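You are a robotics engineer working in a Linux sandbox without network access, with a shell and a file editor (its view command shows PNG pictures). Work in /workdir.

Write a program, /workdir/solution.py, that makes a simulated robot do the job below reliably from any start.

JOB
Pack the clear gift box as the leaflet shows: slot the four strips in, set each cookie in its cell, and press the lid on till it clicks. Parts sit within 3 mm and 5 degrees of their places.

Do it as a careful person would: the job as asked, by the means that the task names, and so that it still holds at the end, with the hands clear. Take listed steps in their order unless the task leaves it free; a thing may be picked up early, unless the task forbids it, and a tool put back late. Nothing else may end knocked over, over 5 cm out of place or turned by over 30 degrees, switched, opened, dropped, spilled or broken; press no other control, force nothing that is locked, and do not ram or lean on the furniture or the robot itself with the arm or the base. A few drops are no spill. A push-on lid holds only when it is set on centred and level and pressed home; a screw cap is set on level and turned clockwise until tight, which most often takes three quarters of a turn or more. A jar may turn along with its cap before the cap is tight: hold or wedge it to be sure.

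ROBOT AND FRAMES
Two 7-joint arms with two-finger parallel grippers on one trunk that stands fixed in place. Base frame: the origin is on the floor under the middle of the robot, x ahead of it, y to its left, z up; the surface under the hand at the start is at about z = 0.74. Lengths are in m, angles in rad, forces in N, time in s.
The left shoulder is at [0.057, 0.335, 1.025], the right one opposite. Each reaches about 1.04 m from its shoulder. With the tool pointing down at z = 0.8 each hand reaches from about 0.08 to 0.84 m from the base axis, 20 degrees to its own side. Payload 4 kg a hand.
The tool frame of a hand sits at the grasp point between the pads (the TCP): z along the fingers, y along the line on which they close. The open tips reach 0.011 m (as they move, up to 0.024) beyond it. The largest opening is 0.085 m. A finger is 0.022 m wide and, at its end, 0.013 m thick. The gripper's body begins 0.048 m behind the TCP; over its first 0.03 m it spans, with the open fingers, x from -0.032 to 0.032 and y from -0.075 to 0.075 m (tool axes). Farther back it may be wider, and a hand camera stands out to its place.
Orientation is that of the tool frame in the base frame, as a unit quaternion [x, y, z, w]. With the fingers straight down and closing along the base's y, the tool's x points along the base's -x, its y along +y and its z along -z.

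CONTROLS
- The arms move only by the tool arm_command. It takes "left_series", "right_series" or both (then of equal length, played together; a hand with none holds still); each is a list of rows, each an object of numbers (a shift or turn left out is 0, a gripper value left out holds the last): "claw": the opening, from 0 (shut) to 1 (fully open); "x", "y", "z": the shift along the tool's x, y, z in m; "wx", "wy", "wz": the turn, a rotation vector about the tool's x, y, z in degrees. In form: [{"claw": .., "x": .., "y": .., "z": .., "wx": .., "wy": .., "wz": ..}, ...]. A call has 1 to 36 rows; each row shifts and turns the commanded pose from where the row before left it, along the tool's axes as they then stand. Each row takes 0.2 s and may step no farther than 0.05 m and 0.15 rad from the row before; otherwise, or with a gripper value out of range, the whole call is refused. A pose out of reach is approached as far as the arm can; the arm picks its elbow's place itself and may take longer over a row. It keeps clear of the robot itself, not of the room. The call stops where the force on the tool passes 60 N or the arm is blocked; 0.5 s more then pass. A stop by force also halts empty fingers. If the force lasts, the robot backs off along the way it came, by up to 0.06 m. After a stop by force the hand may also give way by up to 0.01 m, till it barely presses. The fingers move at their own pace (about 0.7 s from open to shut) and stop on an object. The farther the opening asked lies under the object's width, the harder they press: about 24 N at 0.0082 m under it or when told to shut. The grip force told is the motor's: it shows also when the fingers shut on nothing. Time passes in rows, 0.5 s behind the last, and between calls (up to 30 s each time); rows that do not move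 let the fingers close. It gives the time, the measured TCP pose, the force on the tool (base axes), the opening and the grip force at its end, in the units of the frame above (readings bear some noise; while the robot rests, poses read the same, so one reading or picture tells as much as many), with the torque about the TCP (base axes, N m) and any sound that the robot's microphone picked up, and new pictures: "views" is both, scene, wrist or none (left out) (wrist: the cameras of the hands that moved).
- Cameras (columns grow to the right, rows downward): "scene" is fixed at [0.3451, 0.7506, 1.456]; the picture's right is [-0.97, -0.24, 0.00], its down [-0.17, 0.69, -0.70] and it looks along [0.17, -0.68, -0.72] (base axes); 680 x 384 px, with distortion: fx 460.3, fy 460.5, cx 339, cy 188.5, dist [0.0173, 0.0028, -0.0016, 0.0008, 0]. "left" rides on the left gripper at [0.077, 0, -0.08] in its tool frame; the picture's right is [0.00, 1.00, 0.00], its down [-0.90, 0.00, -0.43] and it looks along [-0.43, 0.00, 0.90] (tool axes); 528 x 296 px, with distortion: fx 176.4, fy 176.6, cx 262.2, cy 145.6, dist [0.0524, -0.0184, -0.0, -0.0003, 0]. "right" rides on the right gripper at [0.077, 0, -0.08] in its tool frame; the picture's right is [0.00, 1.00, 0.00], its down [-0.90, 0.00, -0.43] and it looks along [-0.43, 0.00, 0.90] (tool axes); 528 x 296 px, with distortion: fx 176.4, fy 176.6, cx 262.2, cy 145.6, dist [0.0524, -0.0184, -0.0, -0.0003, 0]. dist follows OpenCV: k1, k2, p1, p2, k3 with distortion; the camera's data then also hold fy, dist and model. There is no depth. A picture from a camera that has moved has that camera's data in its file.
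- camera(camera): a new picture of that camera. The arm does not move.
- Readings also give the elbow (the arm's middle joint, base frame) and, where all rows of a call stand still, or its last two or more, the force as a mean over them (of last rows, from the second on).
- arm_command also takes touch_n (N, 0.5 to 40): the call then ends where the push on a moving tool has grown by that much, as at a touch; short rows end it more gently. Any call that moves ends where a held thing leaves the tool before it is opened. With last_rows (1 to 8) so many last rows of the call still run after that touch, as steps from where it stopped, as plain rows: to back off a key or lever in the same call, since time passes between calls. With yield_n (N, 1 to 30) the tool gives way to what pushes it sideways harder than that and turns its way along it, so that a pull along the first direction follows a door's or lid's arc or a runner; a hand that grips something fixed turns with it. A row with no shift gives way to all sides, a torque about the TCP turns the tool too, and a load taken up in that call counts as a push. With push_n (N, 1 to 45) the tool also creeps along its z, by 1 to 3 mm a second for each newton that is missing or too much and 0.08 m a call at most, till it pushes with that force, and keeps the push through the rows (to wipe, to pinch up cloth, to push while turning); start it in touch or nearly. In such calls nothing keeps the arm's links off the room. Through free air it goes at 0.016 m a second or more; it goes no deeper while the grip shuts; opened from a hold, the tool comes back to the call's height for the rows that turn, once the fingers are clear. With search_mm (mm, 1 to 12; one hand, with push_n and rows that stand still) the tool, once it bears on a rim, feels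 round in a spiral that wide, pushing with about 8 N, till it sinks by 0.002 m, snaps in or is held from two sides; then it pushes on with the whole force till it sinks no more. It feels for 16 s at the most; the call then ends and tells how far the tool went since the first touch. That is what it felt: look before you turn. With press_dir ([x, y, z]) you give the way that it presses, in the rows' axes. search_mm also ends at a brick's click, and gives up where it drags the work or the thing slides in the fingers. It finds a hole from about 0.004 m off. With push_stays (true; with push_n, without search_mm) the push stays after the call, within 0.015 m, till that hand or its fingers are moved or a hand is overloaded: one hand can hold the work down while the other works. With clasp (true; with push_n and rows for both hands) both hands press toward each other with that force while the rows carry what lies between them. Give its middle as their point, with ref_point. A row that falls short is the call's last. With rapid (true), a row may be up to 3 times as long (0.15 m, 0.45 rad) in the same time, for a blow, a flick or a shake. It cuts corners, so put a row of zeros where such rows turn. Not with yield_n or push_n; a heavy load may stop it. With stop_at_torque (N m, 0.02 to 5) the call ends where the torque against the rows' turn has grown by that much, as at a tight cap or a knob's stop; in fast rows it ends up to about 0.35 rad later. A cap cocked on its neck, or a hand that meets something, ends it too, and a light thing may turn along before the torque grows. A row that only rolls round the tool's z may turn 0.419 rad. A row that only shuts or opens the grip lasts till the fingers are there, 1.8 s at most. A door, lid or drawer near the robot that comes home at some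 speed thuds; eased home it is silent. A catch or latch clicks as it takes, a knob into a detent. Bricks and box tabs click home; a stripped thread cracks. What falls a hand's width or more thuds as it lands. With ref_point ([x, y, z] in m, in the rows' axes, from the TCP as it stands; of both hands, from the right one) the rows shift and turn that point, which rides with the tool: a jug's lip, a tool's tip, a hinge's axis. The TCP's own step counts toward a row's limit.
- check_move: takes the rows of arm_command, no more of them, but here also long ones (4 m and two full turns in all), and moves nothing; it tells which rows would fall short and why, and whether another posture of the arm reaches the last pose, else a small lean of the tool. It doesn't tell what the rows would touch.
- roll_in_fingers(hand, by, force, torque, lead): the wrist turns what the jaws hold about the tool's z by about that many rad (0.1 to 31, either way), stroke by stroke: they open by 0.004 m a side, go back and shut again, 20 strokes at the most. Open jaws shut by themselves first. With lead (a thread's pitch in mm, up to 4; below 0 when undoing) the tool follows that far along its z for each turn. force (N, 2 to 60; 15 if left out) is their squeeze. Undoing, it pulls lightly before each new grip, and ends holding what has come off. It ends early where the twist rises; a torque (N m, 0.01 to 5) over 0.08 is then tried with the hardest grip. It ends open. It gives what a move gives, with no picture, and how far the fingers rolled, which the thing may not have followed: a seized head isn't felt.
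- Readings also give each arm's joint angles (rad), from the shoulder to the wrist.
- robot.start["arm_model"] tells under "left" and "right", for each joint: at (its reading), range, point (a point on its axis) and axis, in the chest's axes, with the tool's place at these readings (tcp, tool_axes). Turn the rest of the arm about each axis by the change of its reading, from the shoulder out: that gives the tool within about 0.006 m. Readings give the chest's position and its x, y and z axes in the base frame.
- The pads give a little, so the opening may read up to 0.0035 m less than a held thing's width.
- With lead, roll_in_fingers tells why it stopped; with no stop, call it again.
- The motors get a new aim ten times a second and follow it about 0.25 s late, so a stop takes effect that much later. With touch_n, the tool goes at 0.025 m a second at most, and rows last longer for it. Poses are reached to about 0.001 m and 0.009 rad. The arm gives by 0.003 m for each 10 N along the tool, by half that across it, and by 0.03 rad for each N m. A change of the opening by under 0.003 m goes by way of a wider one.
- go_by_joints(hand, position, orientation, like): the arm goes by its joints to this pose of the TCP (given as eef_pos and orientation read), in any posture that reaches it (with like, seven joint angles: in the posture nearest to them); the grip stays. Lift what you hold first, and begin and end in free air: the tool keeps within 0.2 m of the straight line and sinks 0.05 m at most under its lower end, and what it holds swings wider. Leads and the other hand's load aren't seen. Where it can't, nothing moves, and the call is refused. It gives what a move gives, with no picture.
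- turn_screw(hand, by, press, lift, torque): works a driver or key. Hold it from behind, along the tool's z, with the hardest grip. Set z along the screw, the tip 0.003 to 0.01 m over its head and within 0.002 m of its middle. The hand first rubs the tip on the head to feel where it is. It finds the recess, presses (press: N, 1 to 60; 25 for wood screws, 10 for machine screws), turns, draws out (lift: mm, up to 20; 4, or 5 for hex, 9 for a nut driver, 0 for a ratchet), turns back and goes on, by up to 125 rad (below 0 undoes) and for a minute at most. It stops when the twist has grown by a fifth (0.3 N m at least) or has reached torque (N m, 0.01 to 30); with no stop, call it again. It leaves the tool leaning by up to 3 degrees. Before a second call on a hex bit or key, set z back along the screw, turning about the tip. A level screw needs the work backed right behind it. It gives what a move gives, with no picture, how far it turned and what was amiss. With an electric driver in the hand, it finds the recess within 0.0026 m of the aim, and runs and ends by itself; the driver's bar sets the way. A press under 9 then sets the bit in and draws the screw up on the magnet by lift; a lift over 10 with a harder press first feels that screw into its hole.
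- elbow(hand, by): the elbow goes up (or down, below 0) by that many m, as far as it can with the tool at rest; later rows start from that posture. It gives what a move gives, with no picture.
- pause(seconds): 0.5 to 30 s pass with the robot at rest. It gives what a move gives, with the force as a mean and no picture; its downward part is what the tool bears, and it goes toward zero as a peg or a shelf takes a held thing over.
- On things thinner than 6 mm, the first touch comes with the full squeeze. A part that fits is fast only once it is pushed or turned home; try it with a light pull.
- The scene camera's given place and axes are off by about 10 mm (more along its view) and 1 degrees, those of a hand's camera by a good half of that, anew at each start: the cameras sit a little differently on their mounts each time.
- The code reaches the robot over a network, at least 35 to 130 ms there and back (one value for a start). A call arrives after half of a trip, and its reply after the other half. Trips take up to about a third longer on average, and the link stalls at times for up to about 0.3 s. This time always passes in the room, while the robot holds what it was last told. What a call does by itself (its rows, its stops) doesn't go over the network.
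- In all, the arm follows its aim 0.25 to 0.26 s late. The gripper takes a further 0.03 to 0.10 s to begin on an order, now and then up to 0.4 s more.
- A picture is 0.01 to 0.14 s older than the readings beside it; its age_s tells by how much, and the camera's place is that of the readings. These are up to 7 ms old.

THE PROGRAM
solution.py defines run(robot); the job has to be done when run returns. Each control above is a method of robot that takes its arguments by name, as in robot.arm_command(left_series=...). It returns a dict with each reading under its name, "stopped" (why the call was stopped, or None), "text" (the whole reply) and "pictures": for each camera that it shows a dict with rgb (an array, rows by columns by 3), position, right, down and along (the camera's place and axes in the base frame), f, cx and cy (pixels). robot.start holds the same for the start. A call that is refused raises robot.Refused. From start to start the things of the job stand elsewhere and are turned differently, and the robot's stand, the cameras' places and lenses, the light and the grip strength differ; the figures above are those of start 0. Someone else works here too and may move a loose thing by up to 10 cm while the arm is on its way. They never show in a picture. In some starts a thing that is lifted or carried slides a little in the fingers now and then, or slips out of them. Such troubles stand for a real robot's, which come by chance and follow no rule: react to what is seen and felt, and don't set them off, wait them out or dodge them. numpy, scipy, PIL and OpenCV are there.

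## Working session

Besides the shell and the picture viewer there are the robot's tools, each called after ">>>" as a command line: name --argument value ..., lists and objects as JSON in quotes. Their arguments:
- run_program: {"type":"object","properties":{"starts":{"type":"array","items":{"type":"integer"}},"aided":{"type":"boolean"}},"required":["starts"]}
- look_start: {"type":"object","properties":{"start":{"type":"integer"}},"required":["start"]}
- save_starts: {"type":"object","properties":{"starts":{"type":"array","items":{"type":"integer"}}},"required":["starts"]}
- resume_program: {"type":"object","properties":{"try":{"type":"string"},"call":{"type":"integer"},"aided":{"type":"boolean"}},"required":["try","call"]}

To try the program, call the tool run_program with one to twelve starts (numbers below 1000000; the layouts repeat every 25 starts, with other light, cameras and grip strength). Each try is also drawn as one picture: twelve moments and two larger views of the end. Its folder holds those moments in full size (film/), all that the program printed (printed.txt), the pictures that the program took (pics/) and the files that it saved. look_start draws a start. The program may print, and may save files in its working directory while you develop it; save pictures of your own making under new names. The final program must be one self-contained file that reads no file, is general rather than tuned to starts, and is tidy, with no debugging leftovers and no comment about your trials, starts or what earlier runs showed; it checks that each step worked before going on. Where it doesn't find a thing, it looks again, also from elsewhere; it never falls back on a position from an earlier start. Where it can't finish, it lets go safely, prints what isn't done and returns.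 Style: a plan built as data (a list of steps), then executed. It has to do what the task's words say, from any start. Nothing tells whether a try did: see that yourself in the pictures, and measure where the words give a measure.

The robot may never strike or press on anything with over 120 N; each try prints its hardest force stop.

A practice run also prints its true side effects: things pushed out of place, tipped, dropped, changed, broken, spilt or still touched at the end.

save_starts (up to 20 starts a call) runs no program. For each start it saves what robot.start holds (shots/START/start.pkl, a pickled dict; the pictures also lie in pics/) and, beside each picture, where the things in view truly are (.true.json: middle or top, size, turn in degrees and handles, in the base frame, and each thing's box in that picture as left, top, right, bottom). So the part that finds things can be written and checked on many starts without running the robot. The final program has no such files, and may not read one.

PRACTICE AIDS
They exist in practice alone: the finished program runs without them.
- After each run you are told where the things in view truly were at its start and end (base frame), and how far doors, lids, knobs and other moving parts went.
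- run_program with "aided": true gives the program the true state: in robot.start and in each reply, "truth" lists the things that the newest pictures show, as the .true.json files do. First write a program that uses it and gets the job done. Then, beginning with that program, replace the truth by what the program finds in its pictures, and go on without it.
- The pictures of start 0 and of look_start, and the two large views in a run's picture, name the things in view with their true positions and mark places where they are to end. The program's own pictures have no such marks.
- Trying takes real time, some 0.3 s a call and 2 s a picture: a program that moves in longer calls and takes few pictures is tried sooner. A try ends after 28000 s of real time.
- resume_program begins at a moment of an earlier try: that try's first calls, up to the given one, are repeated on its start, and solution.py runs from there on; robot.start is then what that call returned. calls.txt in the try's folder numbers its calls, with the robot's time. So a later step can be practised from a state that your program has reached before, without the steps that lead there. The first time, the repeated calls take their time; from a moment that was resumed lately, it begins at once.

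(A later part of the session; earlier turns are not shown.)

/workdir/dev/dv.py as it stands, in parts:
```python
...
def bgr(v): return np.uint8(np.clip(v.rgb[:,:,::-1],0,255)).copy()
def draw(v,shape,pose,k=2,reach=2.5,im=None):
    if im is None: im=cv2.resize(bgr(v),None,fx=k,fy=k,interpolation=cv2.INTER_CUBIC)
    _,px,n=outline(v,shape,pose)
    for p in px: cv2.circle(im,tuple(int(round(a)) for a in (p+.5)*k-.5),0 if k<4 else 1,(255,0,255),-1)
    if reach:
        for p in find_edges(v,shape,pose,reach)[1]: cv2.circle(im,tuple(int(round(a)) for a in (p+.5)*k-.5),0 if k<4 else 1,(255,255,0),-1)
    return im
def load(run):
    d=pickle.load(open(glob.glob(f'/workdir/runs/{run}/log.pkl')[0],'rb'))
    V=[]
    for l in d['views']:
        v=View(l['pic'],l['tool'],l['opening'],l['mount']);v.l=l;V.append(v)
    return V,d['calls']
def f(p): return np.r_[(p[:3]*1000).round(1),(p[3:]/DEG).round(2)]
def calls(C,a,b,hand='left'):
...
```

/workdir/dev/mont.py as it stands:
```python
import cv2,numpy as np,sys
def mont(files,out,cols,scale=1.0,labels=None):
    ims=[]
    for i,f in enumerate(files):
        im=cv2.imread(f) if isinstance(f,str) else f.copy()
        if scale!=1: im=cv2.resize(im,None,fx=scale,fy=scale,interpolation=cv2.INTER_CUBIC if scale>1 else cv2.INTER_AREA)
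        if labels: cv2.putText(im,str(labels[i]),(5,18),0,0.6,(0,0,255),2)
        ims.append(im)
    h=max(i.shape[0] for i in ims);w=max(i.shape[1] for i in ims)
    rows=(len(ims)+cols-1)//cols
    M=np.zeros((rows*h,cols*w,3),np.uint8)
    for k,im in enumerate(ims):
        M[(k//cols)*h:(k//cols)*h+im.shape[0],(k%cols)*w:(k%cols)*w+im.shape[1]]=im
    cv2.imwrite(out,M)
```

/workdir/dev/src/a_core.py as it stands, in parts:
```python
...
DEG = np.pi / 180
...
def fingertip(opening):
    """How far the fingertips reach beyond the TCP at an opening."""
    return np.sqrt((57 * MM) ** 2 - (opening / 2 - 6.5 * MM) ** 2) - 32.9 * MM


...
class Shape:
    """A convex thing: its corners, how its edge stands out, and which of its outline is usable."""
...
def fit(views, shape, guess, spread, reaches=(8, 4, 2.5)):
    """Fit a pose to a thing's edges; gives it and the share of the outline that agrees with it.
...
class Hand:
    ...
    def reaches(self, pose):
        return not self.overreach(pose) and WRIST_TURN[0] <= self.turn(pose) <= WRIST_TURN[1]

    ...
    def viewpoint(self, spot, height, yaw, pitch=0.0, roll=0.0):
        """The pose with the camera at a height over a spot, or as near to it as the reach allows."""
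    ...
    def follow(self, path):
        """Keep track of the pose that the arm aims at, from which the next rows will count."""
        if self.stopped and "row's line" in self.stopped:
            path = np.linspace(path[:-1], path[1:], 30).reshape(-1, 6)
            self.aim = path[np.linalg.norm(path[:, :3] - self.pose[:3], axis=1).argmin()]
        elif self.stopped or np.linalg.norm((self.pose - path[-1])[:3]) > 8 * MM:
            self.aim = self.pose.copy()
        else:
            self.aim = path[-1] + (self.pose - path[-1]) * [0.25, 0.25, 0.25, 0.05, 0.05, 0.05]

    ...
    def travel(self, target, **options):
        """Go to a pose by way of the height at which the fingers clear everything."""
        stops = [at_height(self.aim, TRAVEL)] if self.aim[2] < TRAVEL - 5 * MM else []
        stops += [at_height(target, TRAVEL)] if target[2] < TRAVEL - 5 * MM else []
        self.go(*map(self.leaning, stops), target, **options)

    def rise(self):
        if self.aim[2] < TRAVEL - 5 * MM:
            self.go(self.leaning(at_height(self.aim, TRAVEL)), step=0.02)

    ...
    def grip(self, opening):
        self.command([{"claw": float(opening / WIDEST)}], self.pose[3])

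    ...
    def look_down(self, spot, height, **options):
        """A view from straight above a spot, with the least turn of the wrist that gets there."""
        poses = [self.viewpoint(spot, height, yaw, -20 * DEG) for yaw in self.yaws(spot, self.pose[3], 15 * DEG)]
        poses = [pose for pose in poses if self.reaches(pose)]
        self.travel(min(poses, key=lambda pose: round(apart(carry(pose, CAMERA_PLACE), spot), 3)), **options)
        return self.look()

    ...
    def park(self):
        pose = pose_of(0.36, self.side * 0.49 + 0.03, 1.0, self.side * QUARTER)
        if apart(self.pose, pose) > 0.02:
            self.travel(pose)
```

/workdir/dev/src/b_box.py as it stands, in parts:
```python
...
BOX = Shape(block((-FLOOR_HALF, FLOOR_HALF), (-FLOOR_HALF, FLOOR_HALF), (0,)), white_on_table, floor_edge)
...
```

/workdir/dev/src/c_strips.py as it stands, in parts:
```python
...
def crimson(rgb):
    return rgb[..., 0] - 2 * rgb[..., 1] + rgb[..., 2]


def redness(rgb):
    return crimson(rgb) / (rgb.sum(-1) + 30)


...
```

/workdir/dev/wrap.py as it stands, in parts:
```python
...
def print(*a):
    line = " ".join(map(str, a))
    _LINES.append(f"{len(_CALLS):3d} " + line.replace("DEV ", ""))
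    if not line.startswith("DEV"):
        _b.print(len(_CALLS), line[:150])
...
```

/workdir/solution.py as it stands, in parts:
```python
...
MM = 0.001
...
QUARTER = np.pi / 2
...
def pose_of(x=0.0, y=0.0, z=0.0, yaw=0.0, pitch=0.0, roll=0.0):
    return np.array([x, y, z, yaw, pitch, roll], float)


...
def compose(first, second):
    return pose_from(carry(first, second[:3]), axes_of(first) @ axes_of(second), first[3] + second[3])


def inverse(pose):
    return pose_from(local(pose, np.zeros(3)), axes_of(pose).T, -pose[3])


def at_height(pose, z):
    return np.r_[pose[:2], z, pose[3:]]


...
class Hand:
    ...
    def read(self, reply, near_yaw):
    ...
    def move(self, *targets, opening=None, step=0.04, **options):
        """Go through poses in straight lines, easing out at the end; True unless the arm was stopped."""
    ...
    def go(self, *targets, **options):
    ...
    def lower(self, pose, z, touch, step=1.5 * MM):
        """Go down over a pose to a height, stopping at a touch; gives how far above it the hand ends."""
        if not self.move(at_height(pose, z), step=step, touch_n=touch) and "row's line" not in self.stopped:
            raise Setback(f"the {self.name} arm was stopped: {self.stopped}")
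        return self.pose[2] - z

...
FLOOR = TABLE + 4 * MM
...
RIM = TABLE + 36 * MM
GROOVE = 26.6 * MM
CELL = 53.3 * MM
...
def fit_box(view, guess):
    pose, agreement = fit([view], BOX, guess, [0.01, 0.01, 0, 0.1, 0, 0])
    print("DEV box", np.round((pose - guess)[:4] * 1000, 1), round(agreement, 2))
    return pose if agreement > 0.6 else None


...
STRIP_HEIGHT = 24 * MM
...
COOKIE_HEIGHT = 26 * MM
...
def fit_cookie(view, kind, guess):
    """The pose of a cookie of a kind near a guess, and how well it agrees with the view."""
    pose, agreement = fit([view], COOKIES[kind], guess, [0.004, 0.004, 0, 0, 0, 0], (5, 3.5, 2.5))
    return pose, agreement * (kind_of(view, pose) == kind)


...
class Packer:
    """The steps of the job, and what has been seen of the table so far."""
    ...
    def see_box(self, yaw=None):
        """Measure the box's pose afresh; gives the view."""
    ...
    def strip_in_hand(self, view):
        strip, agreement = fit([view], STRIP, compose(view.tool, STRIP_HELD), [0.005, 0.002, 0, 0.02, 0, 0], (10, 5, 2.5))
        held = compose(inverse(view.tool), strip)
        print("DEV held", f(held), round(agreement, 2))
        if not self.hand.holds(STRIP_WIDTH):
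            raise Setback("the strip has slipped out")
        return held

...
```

View /workdir/dev/m1.png

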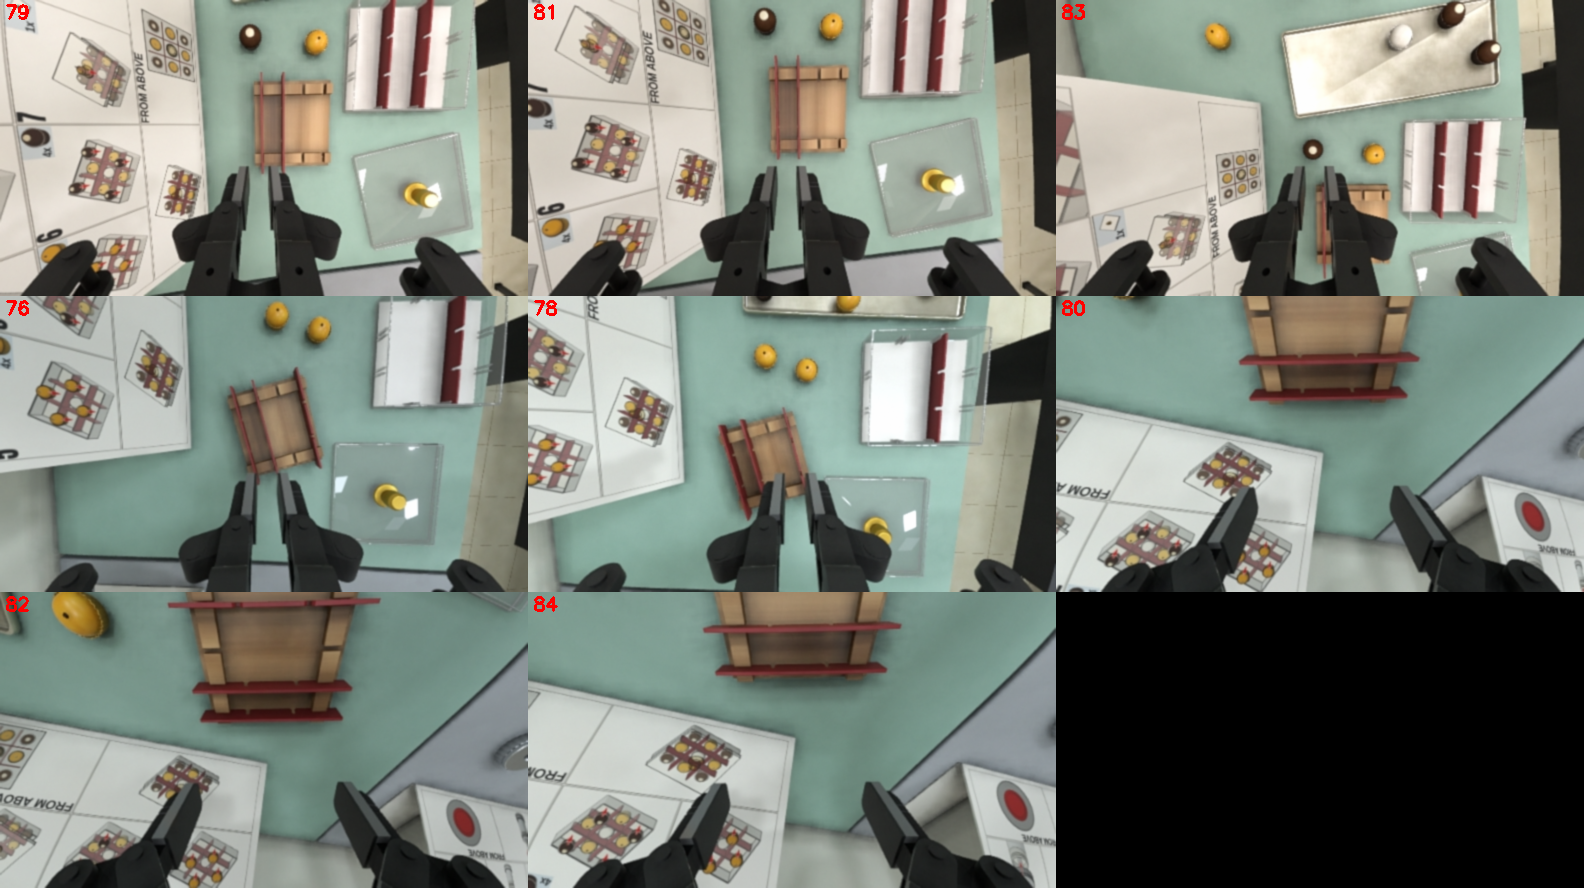

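```bash
cd /workdir/dev; python - <<'EOF'
from dv import *
V,C=load('018_start0')
for a in (65,71,103,109,115,116,134,153,333,334,335): calls(C,a,a); print('    ',[l[:130] for l in C[a-1][2]['text'].split('\n') if 'stopped' in l or 'mean' in l])
ims=[];lab=[]
for v in V:
    if v.l['n'] in (102,288,303,273,268,330): ims.append(cv2.resize(bgr(v),None,fx=1.5,fy=1.5,interpolation=cv2.INTER_CUBIC));lab.append(v.l['n'])
mont(ims,'m1.png',2,1,lab)
calls(C,260,261,'right');print([l[:230] for l in C[259][2]['text'].split('\n') if 'reach' in l])
EOF
grep -E "entry|held|box|home" ../runs/018_start2/dev.txt | head -24 | tr -s ' '; ls -la --time-style=full-iso ../runs/018_start0 ../runs/018_start2 | cut -c30-
```

```text
65 arm_command 14 t 132.2 p [425.2 116.3 807.1] asked [ 0.3  0.1 -7.9] err [-0.1 -0.5  3.9] [ 0.08 -0.08  0.08] F [-0.4, -0.8, 0.7] [0.0, 0.01, 0.0] 0.0028 stopped in row 6 (left hand): the force 
     ["stopped in row 6 (left hand): the force on the tool changed by as much as was asked; the commanded pose now lies on the row's line"]
71 arm_command 15 t 143.4 p [426.5 116.5 804. ] asked [ 0.   0.1 -8.2] err [ 0.3 -0.2 -0.4] [ 0. -0.  0.] F [0.2, 0.5, -0.2] [-0.01, 0.0, 0.01] 0.0028 
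     []
103 arm_command 14 t 201.3 p [479.1 120.1 806.5] asked [-0.1  0.1 -7.9] err [-0.5 -0.2  3.1] [ 0.   -0.01 -0.16] F [0.5, 0.8, -0.6] [-0.02, 0.01, -0.02] 0.0029 stopped in row 7 (left hand): the force 
     ["stopped in row 7 (left hand): the force on the tool changed by as much as was asked; the commanded pose now lies on the row's line"]
109 arm_command 14 t 210.8 p [480.2 119.5 806.8] asked [ 0.1  0.  -7.9] err [ 0.6 -0.8  3.5] [-0.08  0.07  0.01] F [-0.6, 0.9, 0.2] [-0.04, 0.02, 0.0] 0.0029 stopped in row 7 (left hand): the force 
     ["stopped in row 7 (left hand): the force on the tool changed by as much as was asked; the commanded pose now lies on the row's line"]
115 arm_command 15 t 221.9 p [479.2 120.8 803.4] asked [ 0.1 -0.1 -8. ] err [-0.1 -0.3 -0.4] [ 0.   -0.01  0.01] F [-0.2, 0.1, -0.8] [-0.02, 0.01, 0.0] 0.0029 
     []
116 arm_command 26 t 226.7 p [480.2 120.8 775.8] asked [  0.2  -0.  -29.9] err [0.8 0.  2.3] [0.08 0.08 0.01] F [-0.2, 0.1, 0.8] [0.03, 0.02, 0.02] 0.0029 stopped in row 21 (left hand): the force
     ["stopped in row 21 (left hand): the force on the tool changed by as much as was asked; the commanded pose now lies on the row's lin"]
134 arm_command 15 t 263.0 p [452.1 144.9 804. ] asked [ 0.2 -0.2 -8.3] err [-0.1 -0.6 -0.4] [ 0.1   0.   -0.01] F [-0.5, 0.0, -0.5] [-0.02, 0.03, -0.02] 0.003 
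     []
153 arm_command 15 t 306.1 p [454.4  92.1 803.9] asked [ 0.1 -0.  -8.2] err [-0.2 -1.1 -0.5] [ 0.01  0.   -0.  ] F [-1.1, -0.3, 0.6] [0.0, 0.01, -0.01] 0.0027 
     []
333 arm_command 23 t 675.8 p [454.  118.5 809.2] asked [ -0.    0.1 -16.2] err [ 0.2 -0.4  3.4] [-0.31 -0.17 -0.16] F [0.5, 0.6, 0.4] [0.07, 0.02, -0.01] 0.027 stopped in row 15 (left hand): the force
     ["stopped in row 15 (left hand): the force on the tool changed by as much as was asked; the commanded pose now lies on the row's lin"]
334 arm_command 27 t 678.1 p [453.8 118.4 809.1] asked [  0.1  -0.  -20. ] err [-0.3 -0.1 19.9] [-0.    0.16  0.  ] F [-0.7, 0.0, 2.0] [0.08, 0.07, 0.0] 0.027 stopped in row 8 (left hand): the force 
     ["stopped in row 8 (left hand): the force on the tool changed by as much as was asked; the commanded pose now lies on the row's line"]
335 arm_command 27 t 681.6 p [454.1 118.7 807.8] asked [ -0.  -0. -20.] err [ 0.3  0.3 18.7] [-0.07 -0.24  0.  ] F [-1.4, 0.1, 0.8] [-0.06, -0.03, -0.01] 0.027 stopped in row 15 (left hand): the force
     ["stopped in row 15 (left hand): the force on the tool changed by as much as was asked; the commanded pose now lies on the row's lin"]
260 arm_command 17 t 533.2 p [700.5 -50.  837.7] asked [-17.4  42.8 -30.8] err [  8.9 -29.   29.5] [  5.1   11.71 -43.82] F [0.3, 0.2, -0.5] [0.01, 0.01, 0.03] 0.0506 
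261 arm_command 13 t 536.4 p [692.9 -20.5 809. ] asked [ -8.4  29.6 -29.4] err [ 0.8 -0.1  0.7] [ 0.34  0.23 -0.23] F [0.0, -0.5, -0.9] [0.01, 0.02, 0.0] 0.0506 
['right hand out of reach, approached as far as the arm can: row 4 (row 4: joint 4 at its end (1 is at the shoulder); short by 0.003 m and 0.07 rad)']
 8 box [-2.7 -3.9 0. 11.9] 0.68
 22 done measure the right camera on the box
 25 box [ -1. 3. 0. -26.2] 0.51
 27 box [ 1.1 -1.3 0. 24.4] 0.82
 41 done measure the left camera on the box
 52 box [ -3.6 5.2 0. -10.4] 0.99
 52 held [ 0.9 0.5 -9. -0.3 -0. 0. ] 0.77
 54 held [ 1. 0.5 -9. -0.2 -0. -0. ] 0.94
 54 box [ 0.3 0.3 0. -0.6] 1.0
 55 entry [ 0.4 -0.4 27.6 0.1 -0.1 0.1] False
 56 home [0.5 0.6 0.6 0.1 0. 0. ] [0.9 0.8 1.2]
 71 box [ 0.5 -0.4 0. 1. ] 0.99
 71 held [ 0.7 0.4 -9. -0.3 -0. -0. ] 0.85
 73 held [ 0.6 0.5 -9. -0.2 -0. -0. ] 0.95
 73 box [-0.1 1.7 0. 0.2] 1.0
 74 entry [ 0.4 0.1 27.2 -0.3 -0.1 0.1] False
 75 home [ 0.7 0.3 -0.4 -0.3 -0.1 0.1] [-0.2 -0.8 0.3]


 4096 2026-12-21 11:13:04.908540854 +0000 .
 4096 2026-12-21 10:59:04.516578163 +0000 ..
 7378 1970-01-01 00:00:00.000000000 +0000 calls.txt
 6889 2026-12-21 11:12:24.682212745 +0000 dev.txt
 4096 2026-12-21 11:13:04.800540858 +0000 film
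40262 1970-01-01 00:00:00.000000000 +0000 film.png
31998 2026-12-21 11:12:24.796542634 +0000 log.pkl
12288 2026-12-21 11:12:21.675021125 +0000 pics
  109 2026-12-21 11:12:24.680542640 +0000 printed.txt
48675 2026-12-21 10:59:04.522486487 +0000 solution.py



 4096 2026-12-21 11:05:49.520560183 +0000 .
 4096 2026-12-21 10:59:04.516578163 +0000 ..
 3609 1970-01-01 00:00:00.000000000 +0000 calls.txt
 2031 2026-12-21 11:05:26.105946702 +0000 dev.txt
 4096 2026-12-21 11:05:49.468560185 +0000 film
48085 1970-01-01 00:00:00.000000000 +0000 film.png
06097 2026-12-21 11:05:26.148561220 +0000 log.pkl
 4096 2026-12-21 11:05:22.342293564 +0000 pics
  459 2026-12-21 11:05:26.104561222 +0000 printed.txt
48675 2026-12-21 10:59:04.454133242 +0000 solution.py
```

View /workdir/dev/m1.png

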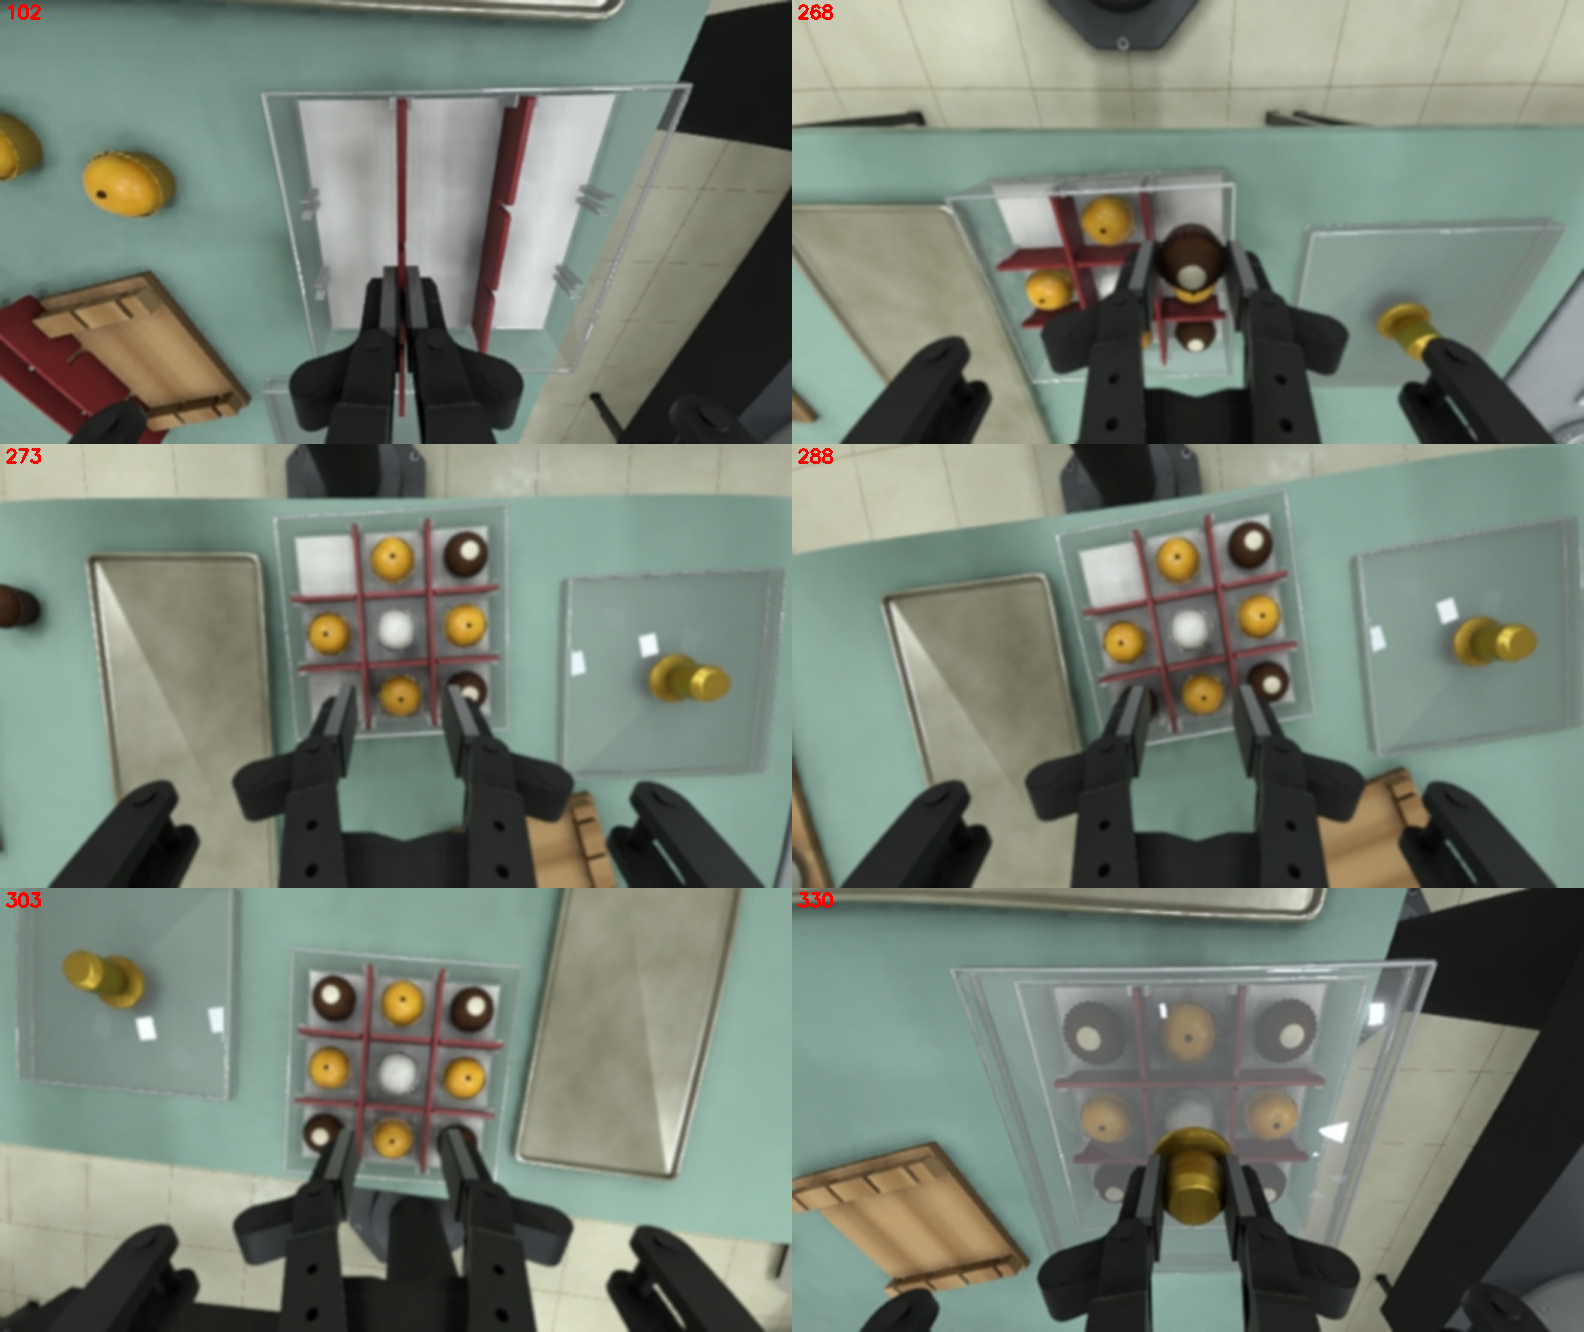

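```bash
cd /workdir/dev; python - <<'EOF'
from dv import *
V,C=load('018_start0')
print([v.mount.tolist() for v in V if v.l['n'] in (102,303)])
EOF
grep calib ../runs/018_start0/dev.txt
cat > exp5.py <<'EOF'
def run(robot):
    P = Packer(robot)
    hand = P.left
    hand.mount = np.array([-3.0, -1.7, -3.1, -1.0, 4.3, -13.0]) * 1e-3
    hand.level = -0.0003
    hand.read(robot.start, QUARTER); hand.aim = hand.pose.copy()
    P.box = pose_of(0.4524, 0.1186, FLOOR, 0.0575)
    yaw = P.box[3] + QUARTER
    for dx, dy in [(0, 0), (-3, 0), (3, 0), (-2, 0), (2, 0), (-1.5, 0), (1.5, 0), (-1, 0), (1, 0), (-.5, 0), (.5, 0), (0.3, 1), (0.3, -1), (0.3, 2), (0.3, -2), (0.3, 3.5), (0.3, -3.5), (0.3, 0)]:
        v = P.see_box(yaw)
        held = P.strip_in_hand(v)
        seat = compose(compose(P.box, pose_of(yaw=QUARTER)), pose_of(0, -GROOVE, STRIP_HEIGHT))
        home = compose(seat, inverse(held))
        at = compose(home, pose_of(dx * MM, dy * MM))
        entry = home[2] + RIM - FLOOR
        hover = at_height(at, entry + 3 * MM)
        hand.go(hover, step=0.02)
        errs = [f(compose(inverse(hover), hand.pose))[:2]]
        for _ in range(3):
            e = (hand.pose - hover) * [1, 1, 0, 0, 0, 0]
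            if np.linalg.norm(e) < 0.4 * MM: break
            hand.aim += 0.4 * e
            hand.move(hover)
            errs.append(f(compose(inverse(hover), hand.pose))[:2])
        hand.lower(at, entry - 9 * MM, touch=2, step=MM)
        print((dx, dy), f(compose(inverse(home), hand.pose))[:4], "STOP" if hand.stopped else "in", f(P.box)[[0,1]], *errs)
        hand.go(at_height(hand.aim, entry + 10 * MM), step=0.004)
EOF
cat src/*.py exp5.py wrap.py > ../solution.py
```

```text
[[-0.003014515053327478, -0.0016658113731785255, -0.0030606120067905754, -0.0009569131102096494, 0.0042964728079409155, -0.013015884687263885], [0.0011975958895198773, -0.001921169160993458, 0.010816666985738566, -0.004879281144946256, -0.008127084451176837, -0.0035433017713705447]]
 26 calib right [452.6 118.4 744.8  57.7  -0.    0. ] [ 1.2 -1.9 10.8 -4.9 -8.1 -3.5] 0.99
 43 calib left [452.4 118.6 743.7  57.5  -0.    0. ] [ -3.   -1.7  -3.1  -1.    4.3 -13. ] 1.0
```

>>> resume_program --try "runs/018_start0" --call 99

```text
start 0: the program ran to its end; ended at 479 s after 132 calls; force stops 0; side effects: gift strip is still touched; picture: runs/019_start0/film.png
truly, at the start (base frame, m): clear gift box middle [0.453, 0.119, 0.758], turned -87.0 degrees; red divider strip middle [0.632, 0.225, 0.76], turned -72.0 degrees; red divider strip middle [0.664, 0.235, 0.76], turned -72.0 degrees; red divider strip middle [0.695, 0.245, 0.76], turned -72.0 degrees; red divider strip middle [0.727, 0.255, 0.76], turned -72.0 degrees; white sugar cookie middle [0.371, -0.147, 0.753], turned -7.0 degrees; yellow pineapple cookie middle [0.556, -0.184, 0.753], turned 94.0 degrees; yellow pineapple cookie middle [0.568, -0.008, 0.757], turned -157.0 degrees; yellow pineapple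 cookie middle [0.686, 0.074, 0.753], turned -41.0 degrees; yellow pineapple cookie middle [0.622, 0.092, 0.753], turned 75.0 degrees; brown cocoa cookie middle [0.447, -0.039, 0.757], turned 90.0 degrees; brown cocoa cookie middle [0.435, -0.188, 0.753], turned -86.0 degrees; brown cocoa cookie middle [0.692, -0.021, 0.757], turned 144.0 degrees; brown cocoa cookie middle [0.78, -0.119, 0.753], turned -171.0 degrees; clear square lid middle [0.495, 0.342, 0.76], turned 2.0 degrees; blue grooved ring middle [0.533, -0.281, 0.765], turned -90.0 degrees
truly, at the end (base frame, m): clear gift box middle [0.452, 0.119, 0.758], turned -87.0 degrees; red divider strip middle [0.479, 0.121, 0.797], turned -87.0 degrees; red divider strip middle [0.425, 0.118, 0.756], turned -87.0 degrees; red divider strip middle [0.694, 0.245, 0.76], turned -72.0 degrees; red divider strip middle [0.726, 0.255, 0.76], turned -72.0 degrees; white sugar cookie middle [0.371, -0.147, 0.753], turned -7.0 degrees; yellow pineapple cookie middle [0.568, -0.008, 0.757], turned -157.0 degrees; yellow pineapple cookie middle [0.686, 0.074, 0.753], turned -41.0 degrees; yellow pineapple cookie middle [0.622, 0.092, 0.753], turned 75.0 degrees; brown cocoa cookie middle [0.447, -0.039, 0.757], turned 90.0 degrees; brown cocoa cookie middle [0.435, -0.188, 0.753], turned -86.0 degrees; brown cocoa cookie middle [0.692, -0.021, 0.757], turned 144.0 degrees; brown cocoa cookie middle [0.78, -0.119, 0.753], turned -171.0 degrees; clear square lid middle [0.495, 0.342, 0.76], turned 2.0 degrees; long cookie tray middle [0.558, -0.057, 0.744], turned -90.0 degrees; wooden strip rack middle [0.678, 0.239, 0.749], turned -72.0 degrees
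7 (0, 0) [-0.1  0.3 22.6  0. ] in [452.  118.4] [ 0.5 -0.2] [-0.5  0. ] [0.5 0.2] [0.5 0.2]
15 (-3, 0) [-3.4  0.4 31.9 -0. ] STOP [452.1 118.3] [0.7 0.3] [0.7 0.3] [0.7 0.3] [-0.2  0.2]
23 (3, 0) [ 2.6 -0.5 31.8  0. ] STOP [452.3 118. ] [ 0.7 -0.2] [ 0.7 -0.1] [0.7 0. ] [0.7 0. ]
31 (-2, 0) [-1.8  0.1 31.9  0.3] STOP [452.1 118.1] [ 0.6 -0. ] [-0.5 -0.3] [-0.5 -0.3] [0.5 0.9]
39 (2, 0) [ 2.2  0.4 32.1 -0.1] STOP [452.1 118.3] [-0.1 -1.1] [-0.5  1.3] [ 0.3 -1.1] [0.7 0.6]
44 (-1.5, 0) [-1.9 -0.1 31.8  0.3] STOP [452.3 118.2] [0.2 0.1]
49 (1.5, 0) [ 1.1 -0.4 31.2 -0.2] STOP [452.  118.2] [0. 0.]
57 (-1, 0) [-0.6  0.5 30.9  0.2] STOP [452.4 118.7] [0.6 0.3] [0.6 0.4] [-0.6  0.4] [0.4 0.4]
65 (1, 0) [ 1.1  0.7 23.8  0.2] in [452.  118.6] [ 0.  -0.7] [ 0.  -0.7] [ 0.  -0.7] [ 0.  -0.7]
71 (-0.5, 0) [-0.9 -0.6 31.   0.2] STOP [452.  118.8] [-0.3  1.1] [-0.3 -0.2]
78 (0.5, 0) [ 0.1  0.2 23.5  0.2] in [452.3 118.4] [ 0.3 -1.5] [-0.1  0.9] [ 0.1 -0.1]
83 (0.3, 1) [ 0.9  1.1 23.2  0.2] in [451.8 118.7] [ 0.2 -0. ]
91 (0.3, -1) [ 0.5 -1.2 23.1  0. ] in [452.1 118.7] [-1.1 -0.1] [ 0.5 -0.8] [ 0.5 -0.8] [ 0.5 -0.8]
99 (0.3, 2) [ 0.2  2.6 22.4 -0. ] in [452.2 118.7] [ 0.8 -0.4] [ 0.8 -0.3] [-0.2  0.6] [-0.2  0.6]
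107 (0.3, -2) [ 0.4 -2.1 23.5 -0. ] in [452.3 118.7] [0.6 0.1] [-0.4  0.2] [-0.4  0.1] [-0.4  0.1]
115 (0.3, 3.5) [-0.5  2.3 23.5 -0.1] in [452.4 119.1] [0.6 0.9] [0.8 1. ] [ 1.3 -0.9] [-0.9 -1. ]
123 (0.3, -3.5) [-0.3 -3.2 23.3 -0.1] in [452.4 119. ] [ 0.1 -0.6] [ 0.1 -0.6] [ 0.2 -0.7] [ 0.2 -0.7]
131 (0.3, 0) [ 0.8  1.2 22.6 -0.1] in [452.3 118.9] [-0.7  0.4] [ 0.4 -0.2] [ 0.4 -0.2] [0.4 0.7]
```

```bash
cd /workdir/dev; cat > trk.py <<'EOF'
from dv import *
def track(C,hand,gp,gr,gd=0,show=False):
    q=Q=None;E=[]
    for i,(n,k,r) in enumerate(C):
        if hand+'_eef_pos' not in r: continue
        R=Rotation.from_quat(r[hand+'_orientation']).as_matrix();p=np.array(r[hand+'_eef_pos'])
        if n=='go_by_joints' or q is None: q,Q=p.copy(),R.copy();continue
        rows=k.get(hand+'_series')
        if not rows or 'x' not in rows[0]: continue
        q0=q.copy()
        for row in rows:
            q=q+Q@[row.get(c,0) for c in 'xyz'];Q=Q@Rotation.from_rotvec(np.radians([row.get(c,0) for c in('wx','wy','wz')])).as_matrix()
        if r['stopped']: q[2]=p[2]
        e=p-q;w=Rotation.from_matrix(R@Q.T).as_rotvec()
        if np.linalg.norm(e)>.004: q,Q=p.copy(),R.copy();continue
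        if 'touch_n' in k: E.append(np.r_[e*1000,w/DEG])
        if show: print(i+1,'T' if 'touch_n' in k else ' ',round(np.linalg.norm(q-q0)*1000),(e*1000).round(1),(w/DEG).round(2))
        g=min(gp+gd*np.linalg.norm(q-q0),.8)
        q=q+g*e;Q=Rotation.from_rotvec(gr*w).as_matrix()@Q
    return np.array(E)
if __name__=='__main__':
    L=[load(r.split('/')[-1])[1] for r in glob.glob('../runs/'+sys.argv[1])]
    for gp,gr,gd in [(.25,.05,0),(.1,.05,0),(.5,.05,0),(.25,.15,0),(.25,.02,0),(.15,.05,2),(.15,.1,1),(.05,.02,0)]:
        E=np.vstack([e for C in L for h in('left','right') for e in [track(C,h,gp,gr,gd)] if len(e)])
        print(gp,gr,gd,len(E),E.mean(0).round(2),np.sqrt((E**2).mean(0)).round(2))
EOF
python trk.py '018_*'
```

```text
0.25 0.05 0 43 [ 0.11  0.05  0.17  0.03 -0.03 -0.05] [0.59 0.5  0.47 0.13 0.12 0.16]
0.1 0.05 0 43 [ 0.12  0.27  0.26  0.03 -0.03 -0.05] [0.65 0.64 0.56 0.13 0.12 0.16]
0.5 0.05 0 43 [ 0.09 -0.02  0.1   0.03 -0.03 -0.05] [0.57 0.48 0.45 0.13 0.12 0.16]
0.25 0.15 0 43 [ 0.09  0.03  0.15  0.02 -0.01 -0.02] [0.57 0.49 0.46 0.12 0.09 0.14]
0.25 0.02 0 43 [ 0.14  0.07  0.18  0.05 -0.07 -0.09] [0.61 0.49 0.48 0.14 0.17 0.18]
0.15 0.05 2 43 [ 0.09 -0.07  0.13  0.03 -0.03 -0.05] [0.6  0.49 0.47 0.13 0.12 0.16]
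0.15 0.1 1 43 [ 0.11 -0.03  0.15  0.02 -0.02 -0.03] [0.6  0.49 0.46 0.12 0.1  0.15]
0.05 0.02 0 43 [ 0.12  0.54  0.31  0.05 -0.07 -0.09] [0.77 0.81 0.65 0.14 0.17 0.18]
```

```bash
cd /workdir/dev; python - <<'EOF'
s=open('src/a_core.py').read()
s=s.replace("[0.25, 0.25, 0.25, 0.05, 0.05, 0.05]","[0.4, 0.4, 0.4, 0.12, 0.12, 0.12]")
s=s.replace('''        poses = [self.viewpoint(spot, height, yaw, -20 * DEG) for yaw in self.yaws(spot, self.pose[3], 15 * DEG)]
        poses = [pose for pose in poses if self.reaches(pose)]
''','''        poses = [self.viewpoint(spot, height, yaw, pitch * DEG)
                 for pitch in (-10, -20, -30) for yaw in self.yaws(spot, self.pose[3], 15 * DEG)]
        poses = [pose for pose in poses if self.reaches(pose)]
''')
open('src/a_core.py','w').write(s)
EOF
cat > exp6.py <<'EOF'
def run(robot):
    P = Packer(robot)
    hand = P.hand = P.right
    hand.mount = np.array([1.2, -1.9, 10.8, -4.9, -8.1, -3.5]) * 1e-3
    hand.level = 0.0008
    hand.read(robot.start, -2.2); hand.aim = hand.pose.copy()
    P.box = pose_of(0.454, 0.1183, FLOOR, 0.05)
    def measure(kind, cell):
        hand.grip(0.06)
        v = hand.look_down(P.box, 0.24)
        P.box = fit_box(v, P.box)
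        seat = compose(P.box, pose_of(*np.array(cell) * CELL))
        c, a = fit_cookie(v, kind, seat)
        return seat, c, a
    for kind, cell, opening, mode, goal in [("brown", (-1, 1), 12, 0.8, (0, 0)), ("white", (0, 0), 12, 0.8, (4, 0)), ("white", (0, 0), 0, 0.8, (0, 0)),
                                      ("yellow", (-1, 0), 12, "push", (0, -4)), ("yellow", (-1, 0), 0, "push", (0, 0)),
                                      ("brown", (-1, -1), 0, "push", (3, 3)), ("brown", (-1, -1), 12, "push", (0, 0)),
                                      ("white", (0, 0), 16, "push", (0, 4)), ("white", (0, 0), 14, 0.3, (0, 0))]:
        seat, c, a = measure(kind, cell)
        before, box0 = f(compose(inverse(seat), c))[:2], P.box.copy()
        target = compose(seat, pose_of(*np.array(goal) * MM))
        d = (target - c)[:2]
        yaws = [y for y in hand.yaws(c, np.arctan2(d[1], d[0]) + QUARTER, np.pi)]
        top = pose_of(*c[:2], FLOOR + COOKIE_HEIGHT + fingertip(opening * MM), yaws[0])
        hand.travel(at_height(top, top[2] + 8 * MM), opening=opening * MM)
        gap = hand.lower(top, top[2] - 6 * MM, touch=2, step=MM) - 6 * MM
        e = f(hand.pose - top)[:3]
        end = hand.aim + pose_of(*d)
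        if mode == "push":
            hand.move(end, step=MM, push_n=2)
        else:
            dz = pose_of(z=-mode * MM)
            hand.move(hand.aim + dz, end + dz, step=MM)
        F, e2 = hand.force, f(hand.pose - top)[:3]
        hand.go(at_height(hand.aim, hand.aim[2] + 6 * MM), step=2 * MM)
        hand.rise()
        seat, c, a = measure(kind, cell)
        print(kind, opening, mode, goal, before, "->", f(compose(inverse(seat), c))[:2], round(a, 2), "box", f(P.box - box0)[:2], e, e2, F)
    hand.park()
EOF
cat src/*.py exp6.py wrap.py > ../solution.py
```

```text
(no output)
```

>>> resume_program --try "runs/018_start0" --call 302 --aided true

```text
start 0: the program crashed; ended at 616 s after 3 calls; force stops 0; side effects: none; picture: runs/020_start0/film.png
truly, at the start (base frame, m): clear gift box middle [0.453, 0.119, 0.758], turned -87.0 degrees; red divider strip middle [0.632, 0.225, 0.76], turned -72.0 degrees; red divider strip middle [0.664, 0.235, 0.76], turned -72.0 degrees; red divider strip middle [0.695, 0.245, 0.76], turned -72.0 degrees; red divider strip middle [0.727, 0.255, 0.76], turned -72.0 degrees; white sugar cookie middle [0.371, -0.147, 0.753], turned -7.0 degrees; yellow pineapple cookie middle [0.556, -0.184, 0.753], turned 94.0 degrees; yellow pineapple cookie middle [0.568, -0.008, 0.757], turned -157.0 degrees; yellow pineapple cookie middle [0.686, 0.074, 0.753], turned -41.0 degrees; yellow pineapple cookie middle [0.622, 0.092, 0.753], turned 75.0 degrees; brown cocoa cookie middle [0.447, -0.039, 0.757], turned 90.0 degrees; brown cocoa cookie middle [0.435, -0.188, 0.753], turned -86.0 degrees; brown cocoa cookie middle [0.692, -0.021, 0.757], turned 144.0 degrees; brown cocoa cookie middle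 [0.78, -0.119, 0.753], turned -171.0 degrees; clear square lid middle [0.495, 0.342, 0.76], turned 2.0 degrees; blue grooved ring middle [0.533, -0.281, 0.765], turned -90.0 degrees
truly, at the end (base frame, m): clear gift box middle [0.469, 0.151, 0.758], turned -99.0 degrees; red divider strip middle [0.495, 0.147, 0.756], turned -99.0 degrees; red divider strip middle [0.443, 0.156, 0.756], turned -99.0 degrees; red divider strip middle [0.473, 0.178, 0.756], turned -10.0 degrees; red divider strip middle [0.465, 0.125, 0.756], turned -9.0 degrees; white sugar cookie middle [0.47, 0.152, 0.757], turned -21.0 degrees; yellow pineapple cookie middle [0.461, 0.101, 0.757], turned 75.0 degrees; yellow pineapple cookie middle [0.477, 0.205, 0.757], turned -91.0 degrees; yellow pineapple cookie middle [0.418, 0.164, 0.757], turned -51.0 degrees; yellow pineapple cookie middle [0.522, 0.143, 0.757], turned 54.0 degrees; brown cocoa cookie middle [0.528, 0.194, 0.757], turned 79.0 degrees; brown cocoa cookie middle [0.507, 0.096, 0.758], turned -87.0 degrees; brown cocoa cookie middle [0.434, 0.219, 0.761], turned 150.0 degrees; brown cocoa cookie middle [0.783, -0.124, 0.753], turned -168.0 degrees; clear square lid middle [0.495, 0.342, 0.76], turned 2.0 degrees; long cookie tray middle [0.558, -0.057, 0.744], turned -90.0 degrees
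Traceback (most recent call last):
  File "solution.py", line 1124, in run
    _run(_Robot(robot))
    ~~~~^^^^^^^^^^^^^^^
  File "solution.py", line 1070, in run
    seat, c, a = measure(kind, cell)
                 ~~~~~~~^^^^^^^^^^^^
  File "solution.py", line 1063, in measure
    seat = compose(P.box, pose_of(*np.array(cell) * CELL))
  File "solution.py", line 70, in compose
    return pose_from(carry(first, second[:3]), axes_of(first) @ axes_of(second), first[3] + second[3])
                     ~~~~~^^^^^^^^^^^^^^^^^^^
  File "solution.py", line 62, in carry
    return pose[:3] + np.asarray(points) @ axes_of(pose).T
           ~~~~^^^^
TypeError: 'NoneType' object is not subscriptable
```

View /workdir/runs/020_start0/film.png

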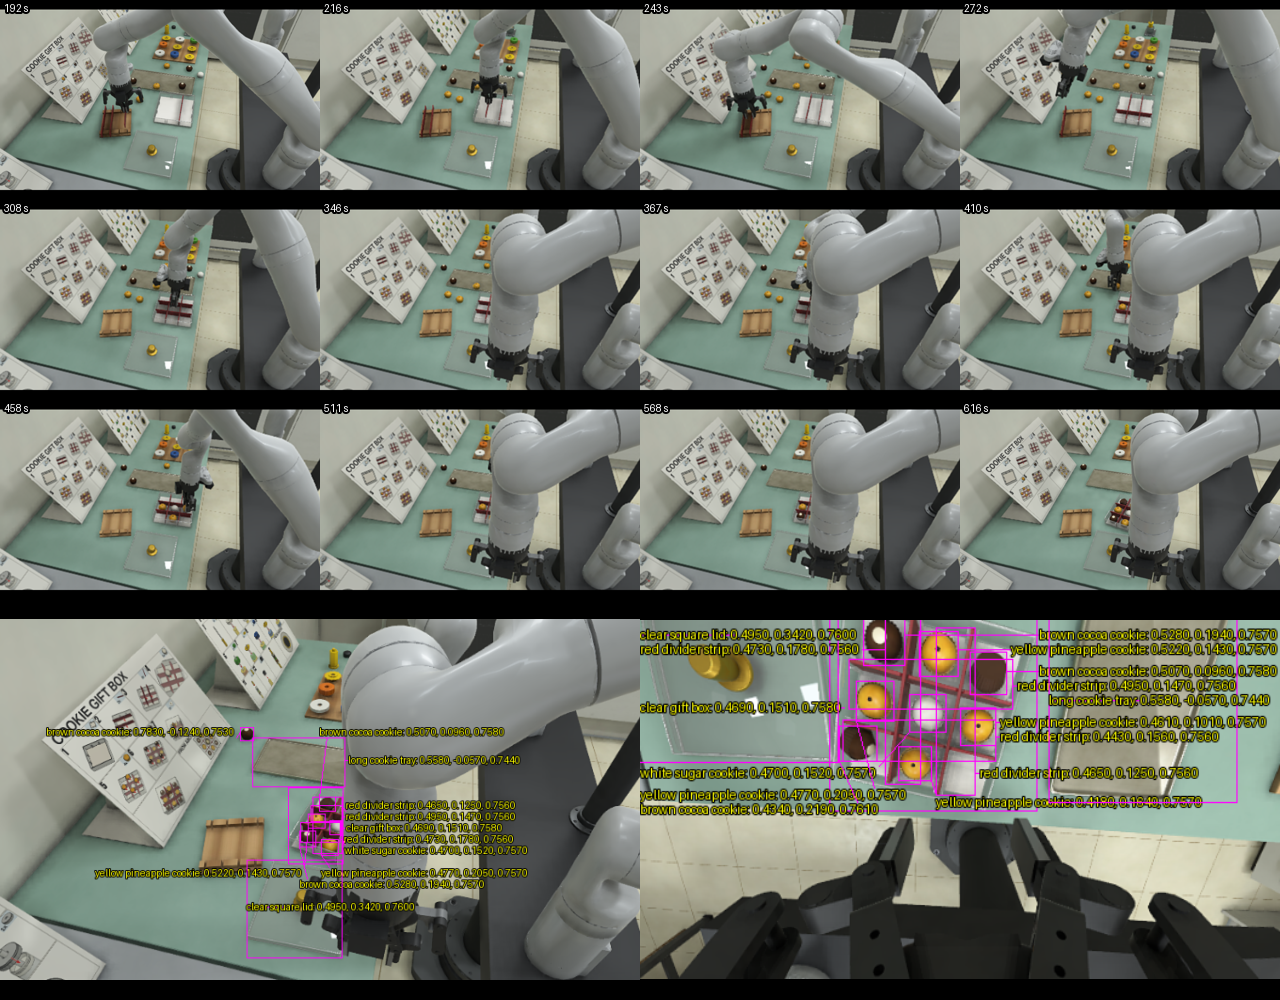

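```bash
cd /workdir; head -5 runs/020_start0/calls.txt; tail -5 runs/020_start0/calls.txt; sed -n '296,304p' runs/018_start0/calls.txt; ls runs/020_start0/film
```

```text
1 3.7 s go_by_joints
2 4.5 s arm_command
3 7.5 s arm_command
4 11.4 s go_by_joints
5 12.2 s arm_command
301 610.3 s arm_command
302 612.5 s arm_command
303 613.7 s arm_command
304 616.0 s arm_command
305 616.1 s camera
296 604.4 s arm_command
297 609.8 s arm_command
298 609.9 s camera
299 613.0 s arm_command
300 614.0 s arm_command
301 616.2 s arm_command
302 618.4 s arm_command
303 618.5 s camera
304 623.5 s arm_command
00_192s.png
01_216s.png
02_243s.png
03_272s.png
04_308s.png
05_346s.png
06_367s.png
07_410s.png
08_458s.png
09_511s.png
10_568s.png
11_616s.png
```

```bash
cd /workdir/dev; python - <<'EOF'
from dv import *
V,C=load('018_start0')
box=pose_of(.4539,.1186,FLOOR,.056)
rng=np.random.default_rng(0)
ims=[]
for name,c in [('14',white_on_table)]+[(str(t),(lambda t:lambda i,o:(i-o)[...,0]/t*(o[...,1]>.3*i[...,1])*(i[...,2]>.7*i[...,0]))(t)) for t in (8,5)]+[('crim',lambda i,o:(crimson(i)-crimson(o)+(i-o)[...,0])/10*(o[...,1]>.3*i[...,1])*(i[...,2]>.7*i[...,0])*(redness(i)<.06))]:
    S=Shape(BOX.corners,c,floor_edge);out=[]
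    for v in V:
        if v.l['n'] in (252,268,273,283,288,298,303,306,330,332):
            p,a=fit([v],S,box,[.01,.01,0,.1,0,0])
            bad=max(fit([v],S,box+pose_of(*rng.normal(0,.04,2),0,rng.normal(0,.1)),[.01,.01,0,.1,0,0])[1] for _ in range(0)) if 0 else 0
            out.append(f"{v.l['n']}:{((p-box)[:2]*1000).round(1)}{a:.2f}")
            if v.l['n'] in (330,288) and name in('8','crim'): ims.append(draw(v,S,box,2))
    print(name,*out)
mont(ims,'m1.png',2,.8)
EOF
```

```text
14 252:[-1.2 -0.1]0.66 268:[12.6  0.5]0.60 273:[-1.   0.3]0.75 283:[0.3 1. ]0.39 288:[-0.7  0.3]0.73 298:[-1.2  0.8]0.48 303:[-0.2  0.7]0.85 306:[-0.4 -0.1]0.82 330:[-1.   5.2]0.34 332:[-1.  -0.1]0.29
8 252:[-1.2 -0.1]0.66 268:[12.4  0.5]0.58 273:[-1.   0.3]0.76 283:[1.5 1.1]0.47 288:[-0.6  0.4]0.75 298:[-1.3  0.8]0.52 303:[-0.2  0.7]0.86 306:[-0.4 -0.1]0.82 330:[-1.   5.2]0.39 332:[  1.7 -49.3]0.32
5 252:[-1.2 -0.1]0.66 268:[12.4  0.5]0.58 273:[-0.9  0.3]0.76 283:[1.7 1.1]0.53 288:[-0.6  0.4]0.75 298:[-1.4  0.8]0.54 303:[-0.2  0.7]0.87 306:[-0.4 -0.1]0.82 330:[-1.1  6.2]0.38 332:[  1.9 -55.4]0.28
crim 252:[-1.2 -0.2]0.65 268:[12.4  0.5]0.59 273:[-1.   0.2]0.74 283:[1.7 1.1]0.49 288:[-0.7  0.4]0.77 298:[-1.4  0.9]0.57 303:[-0.2  0.8]0.87 306:[-0.4 -0.1]0.82 330:[-1.1  5.8]0.43 332:[  1.7 -49.3]0.37
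```

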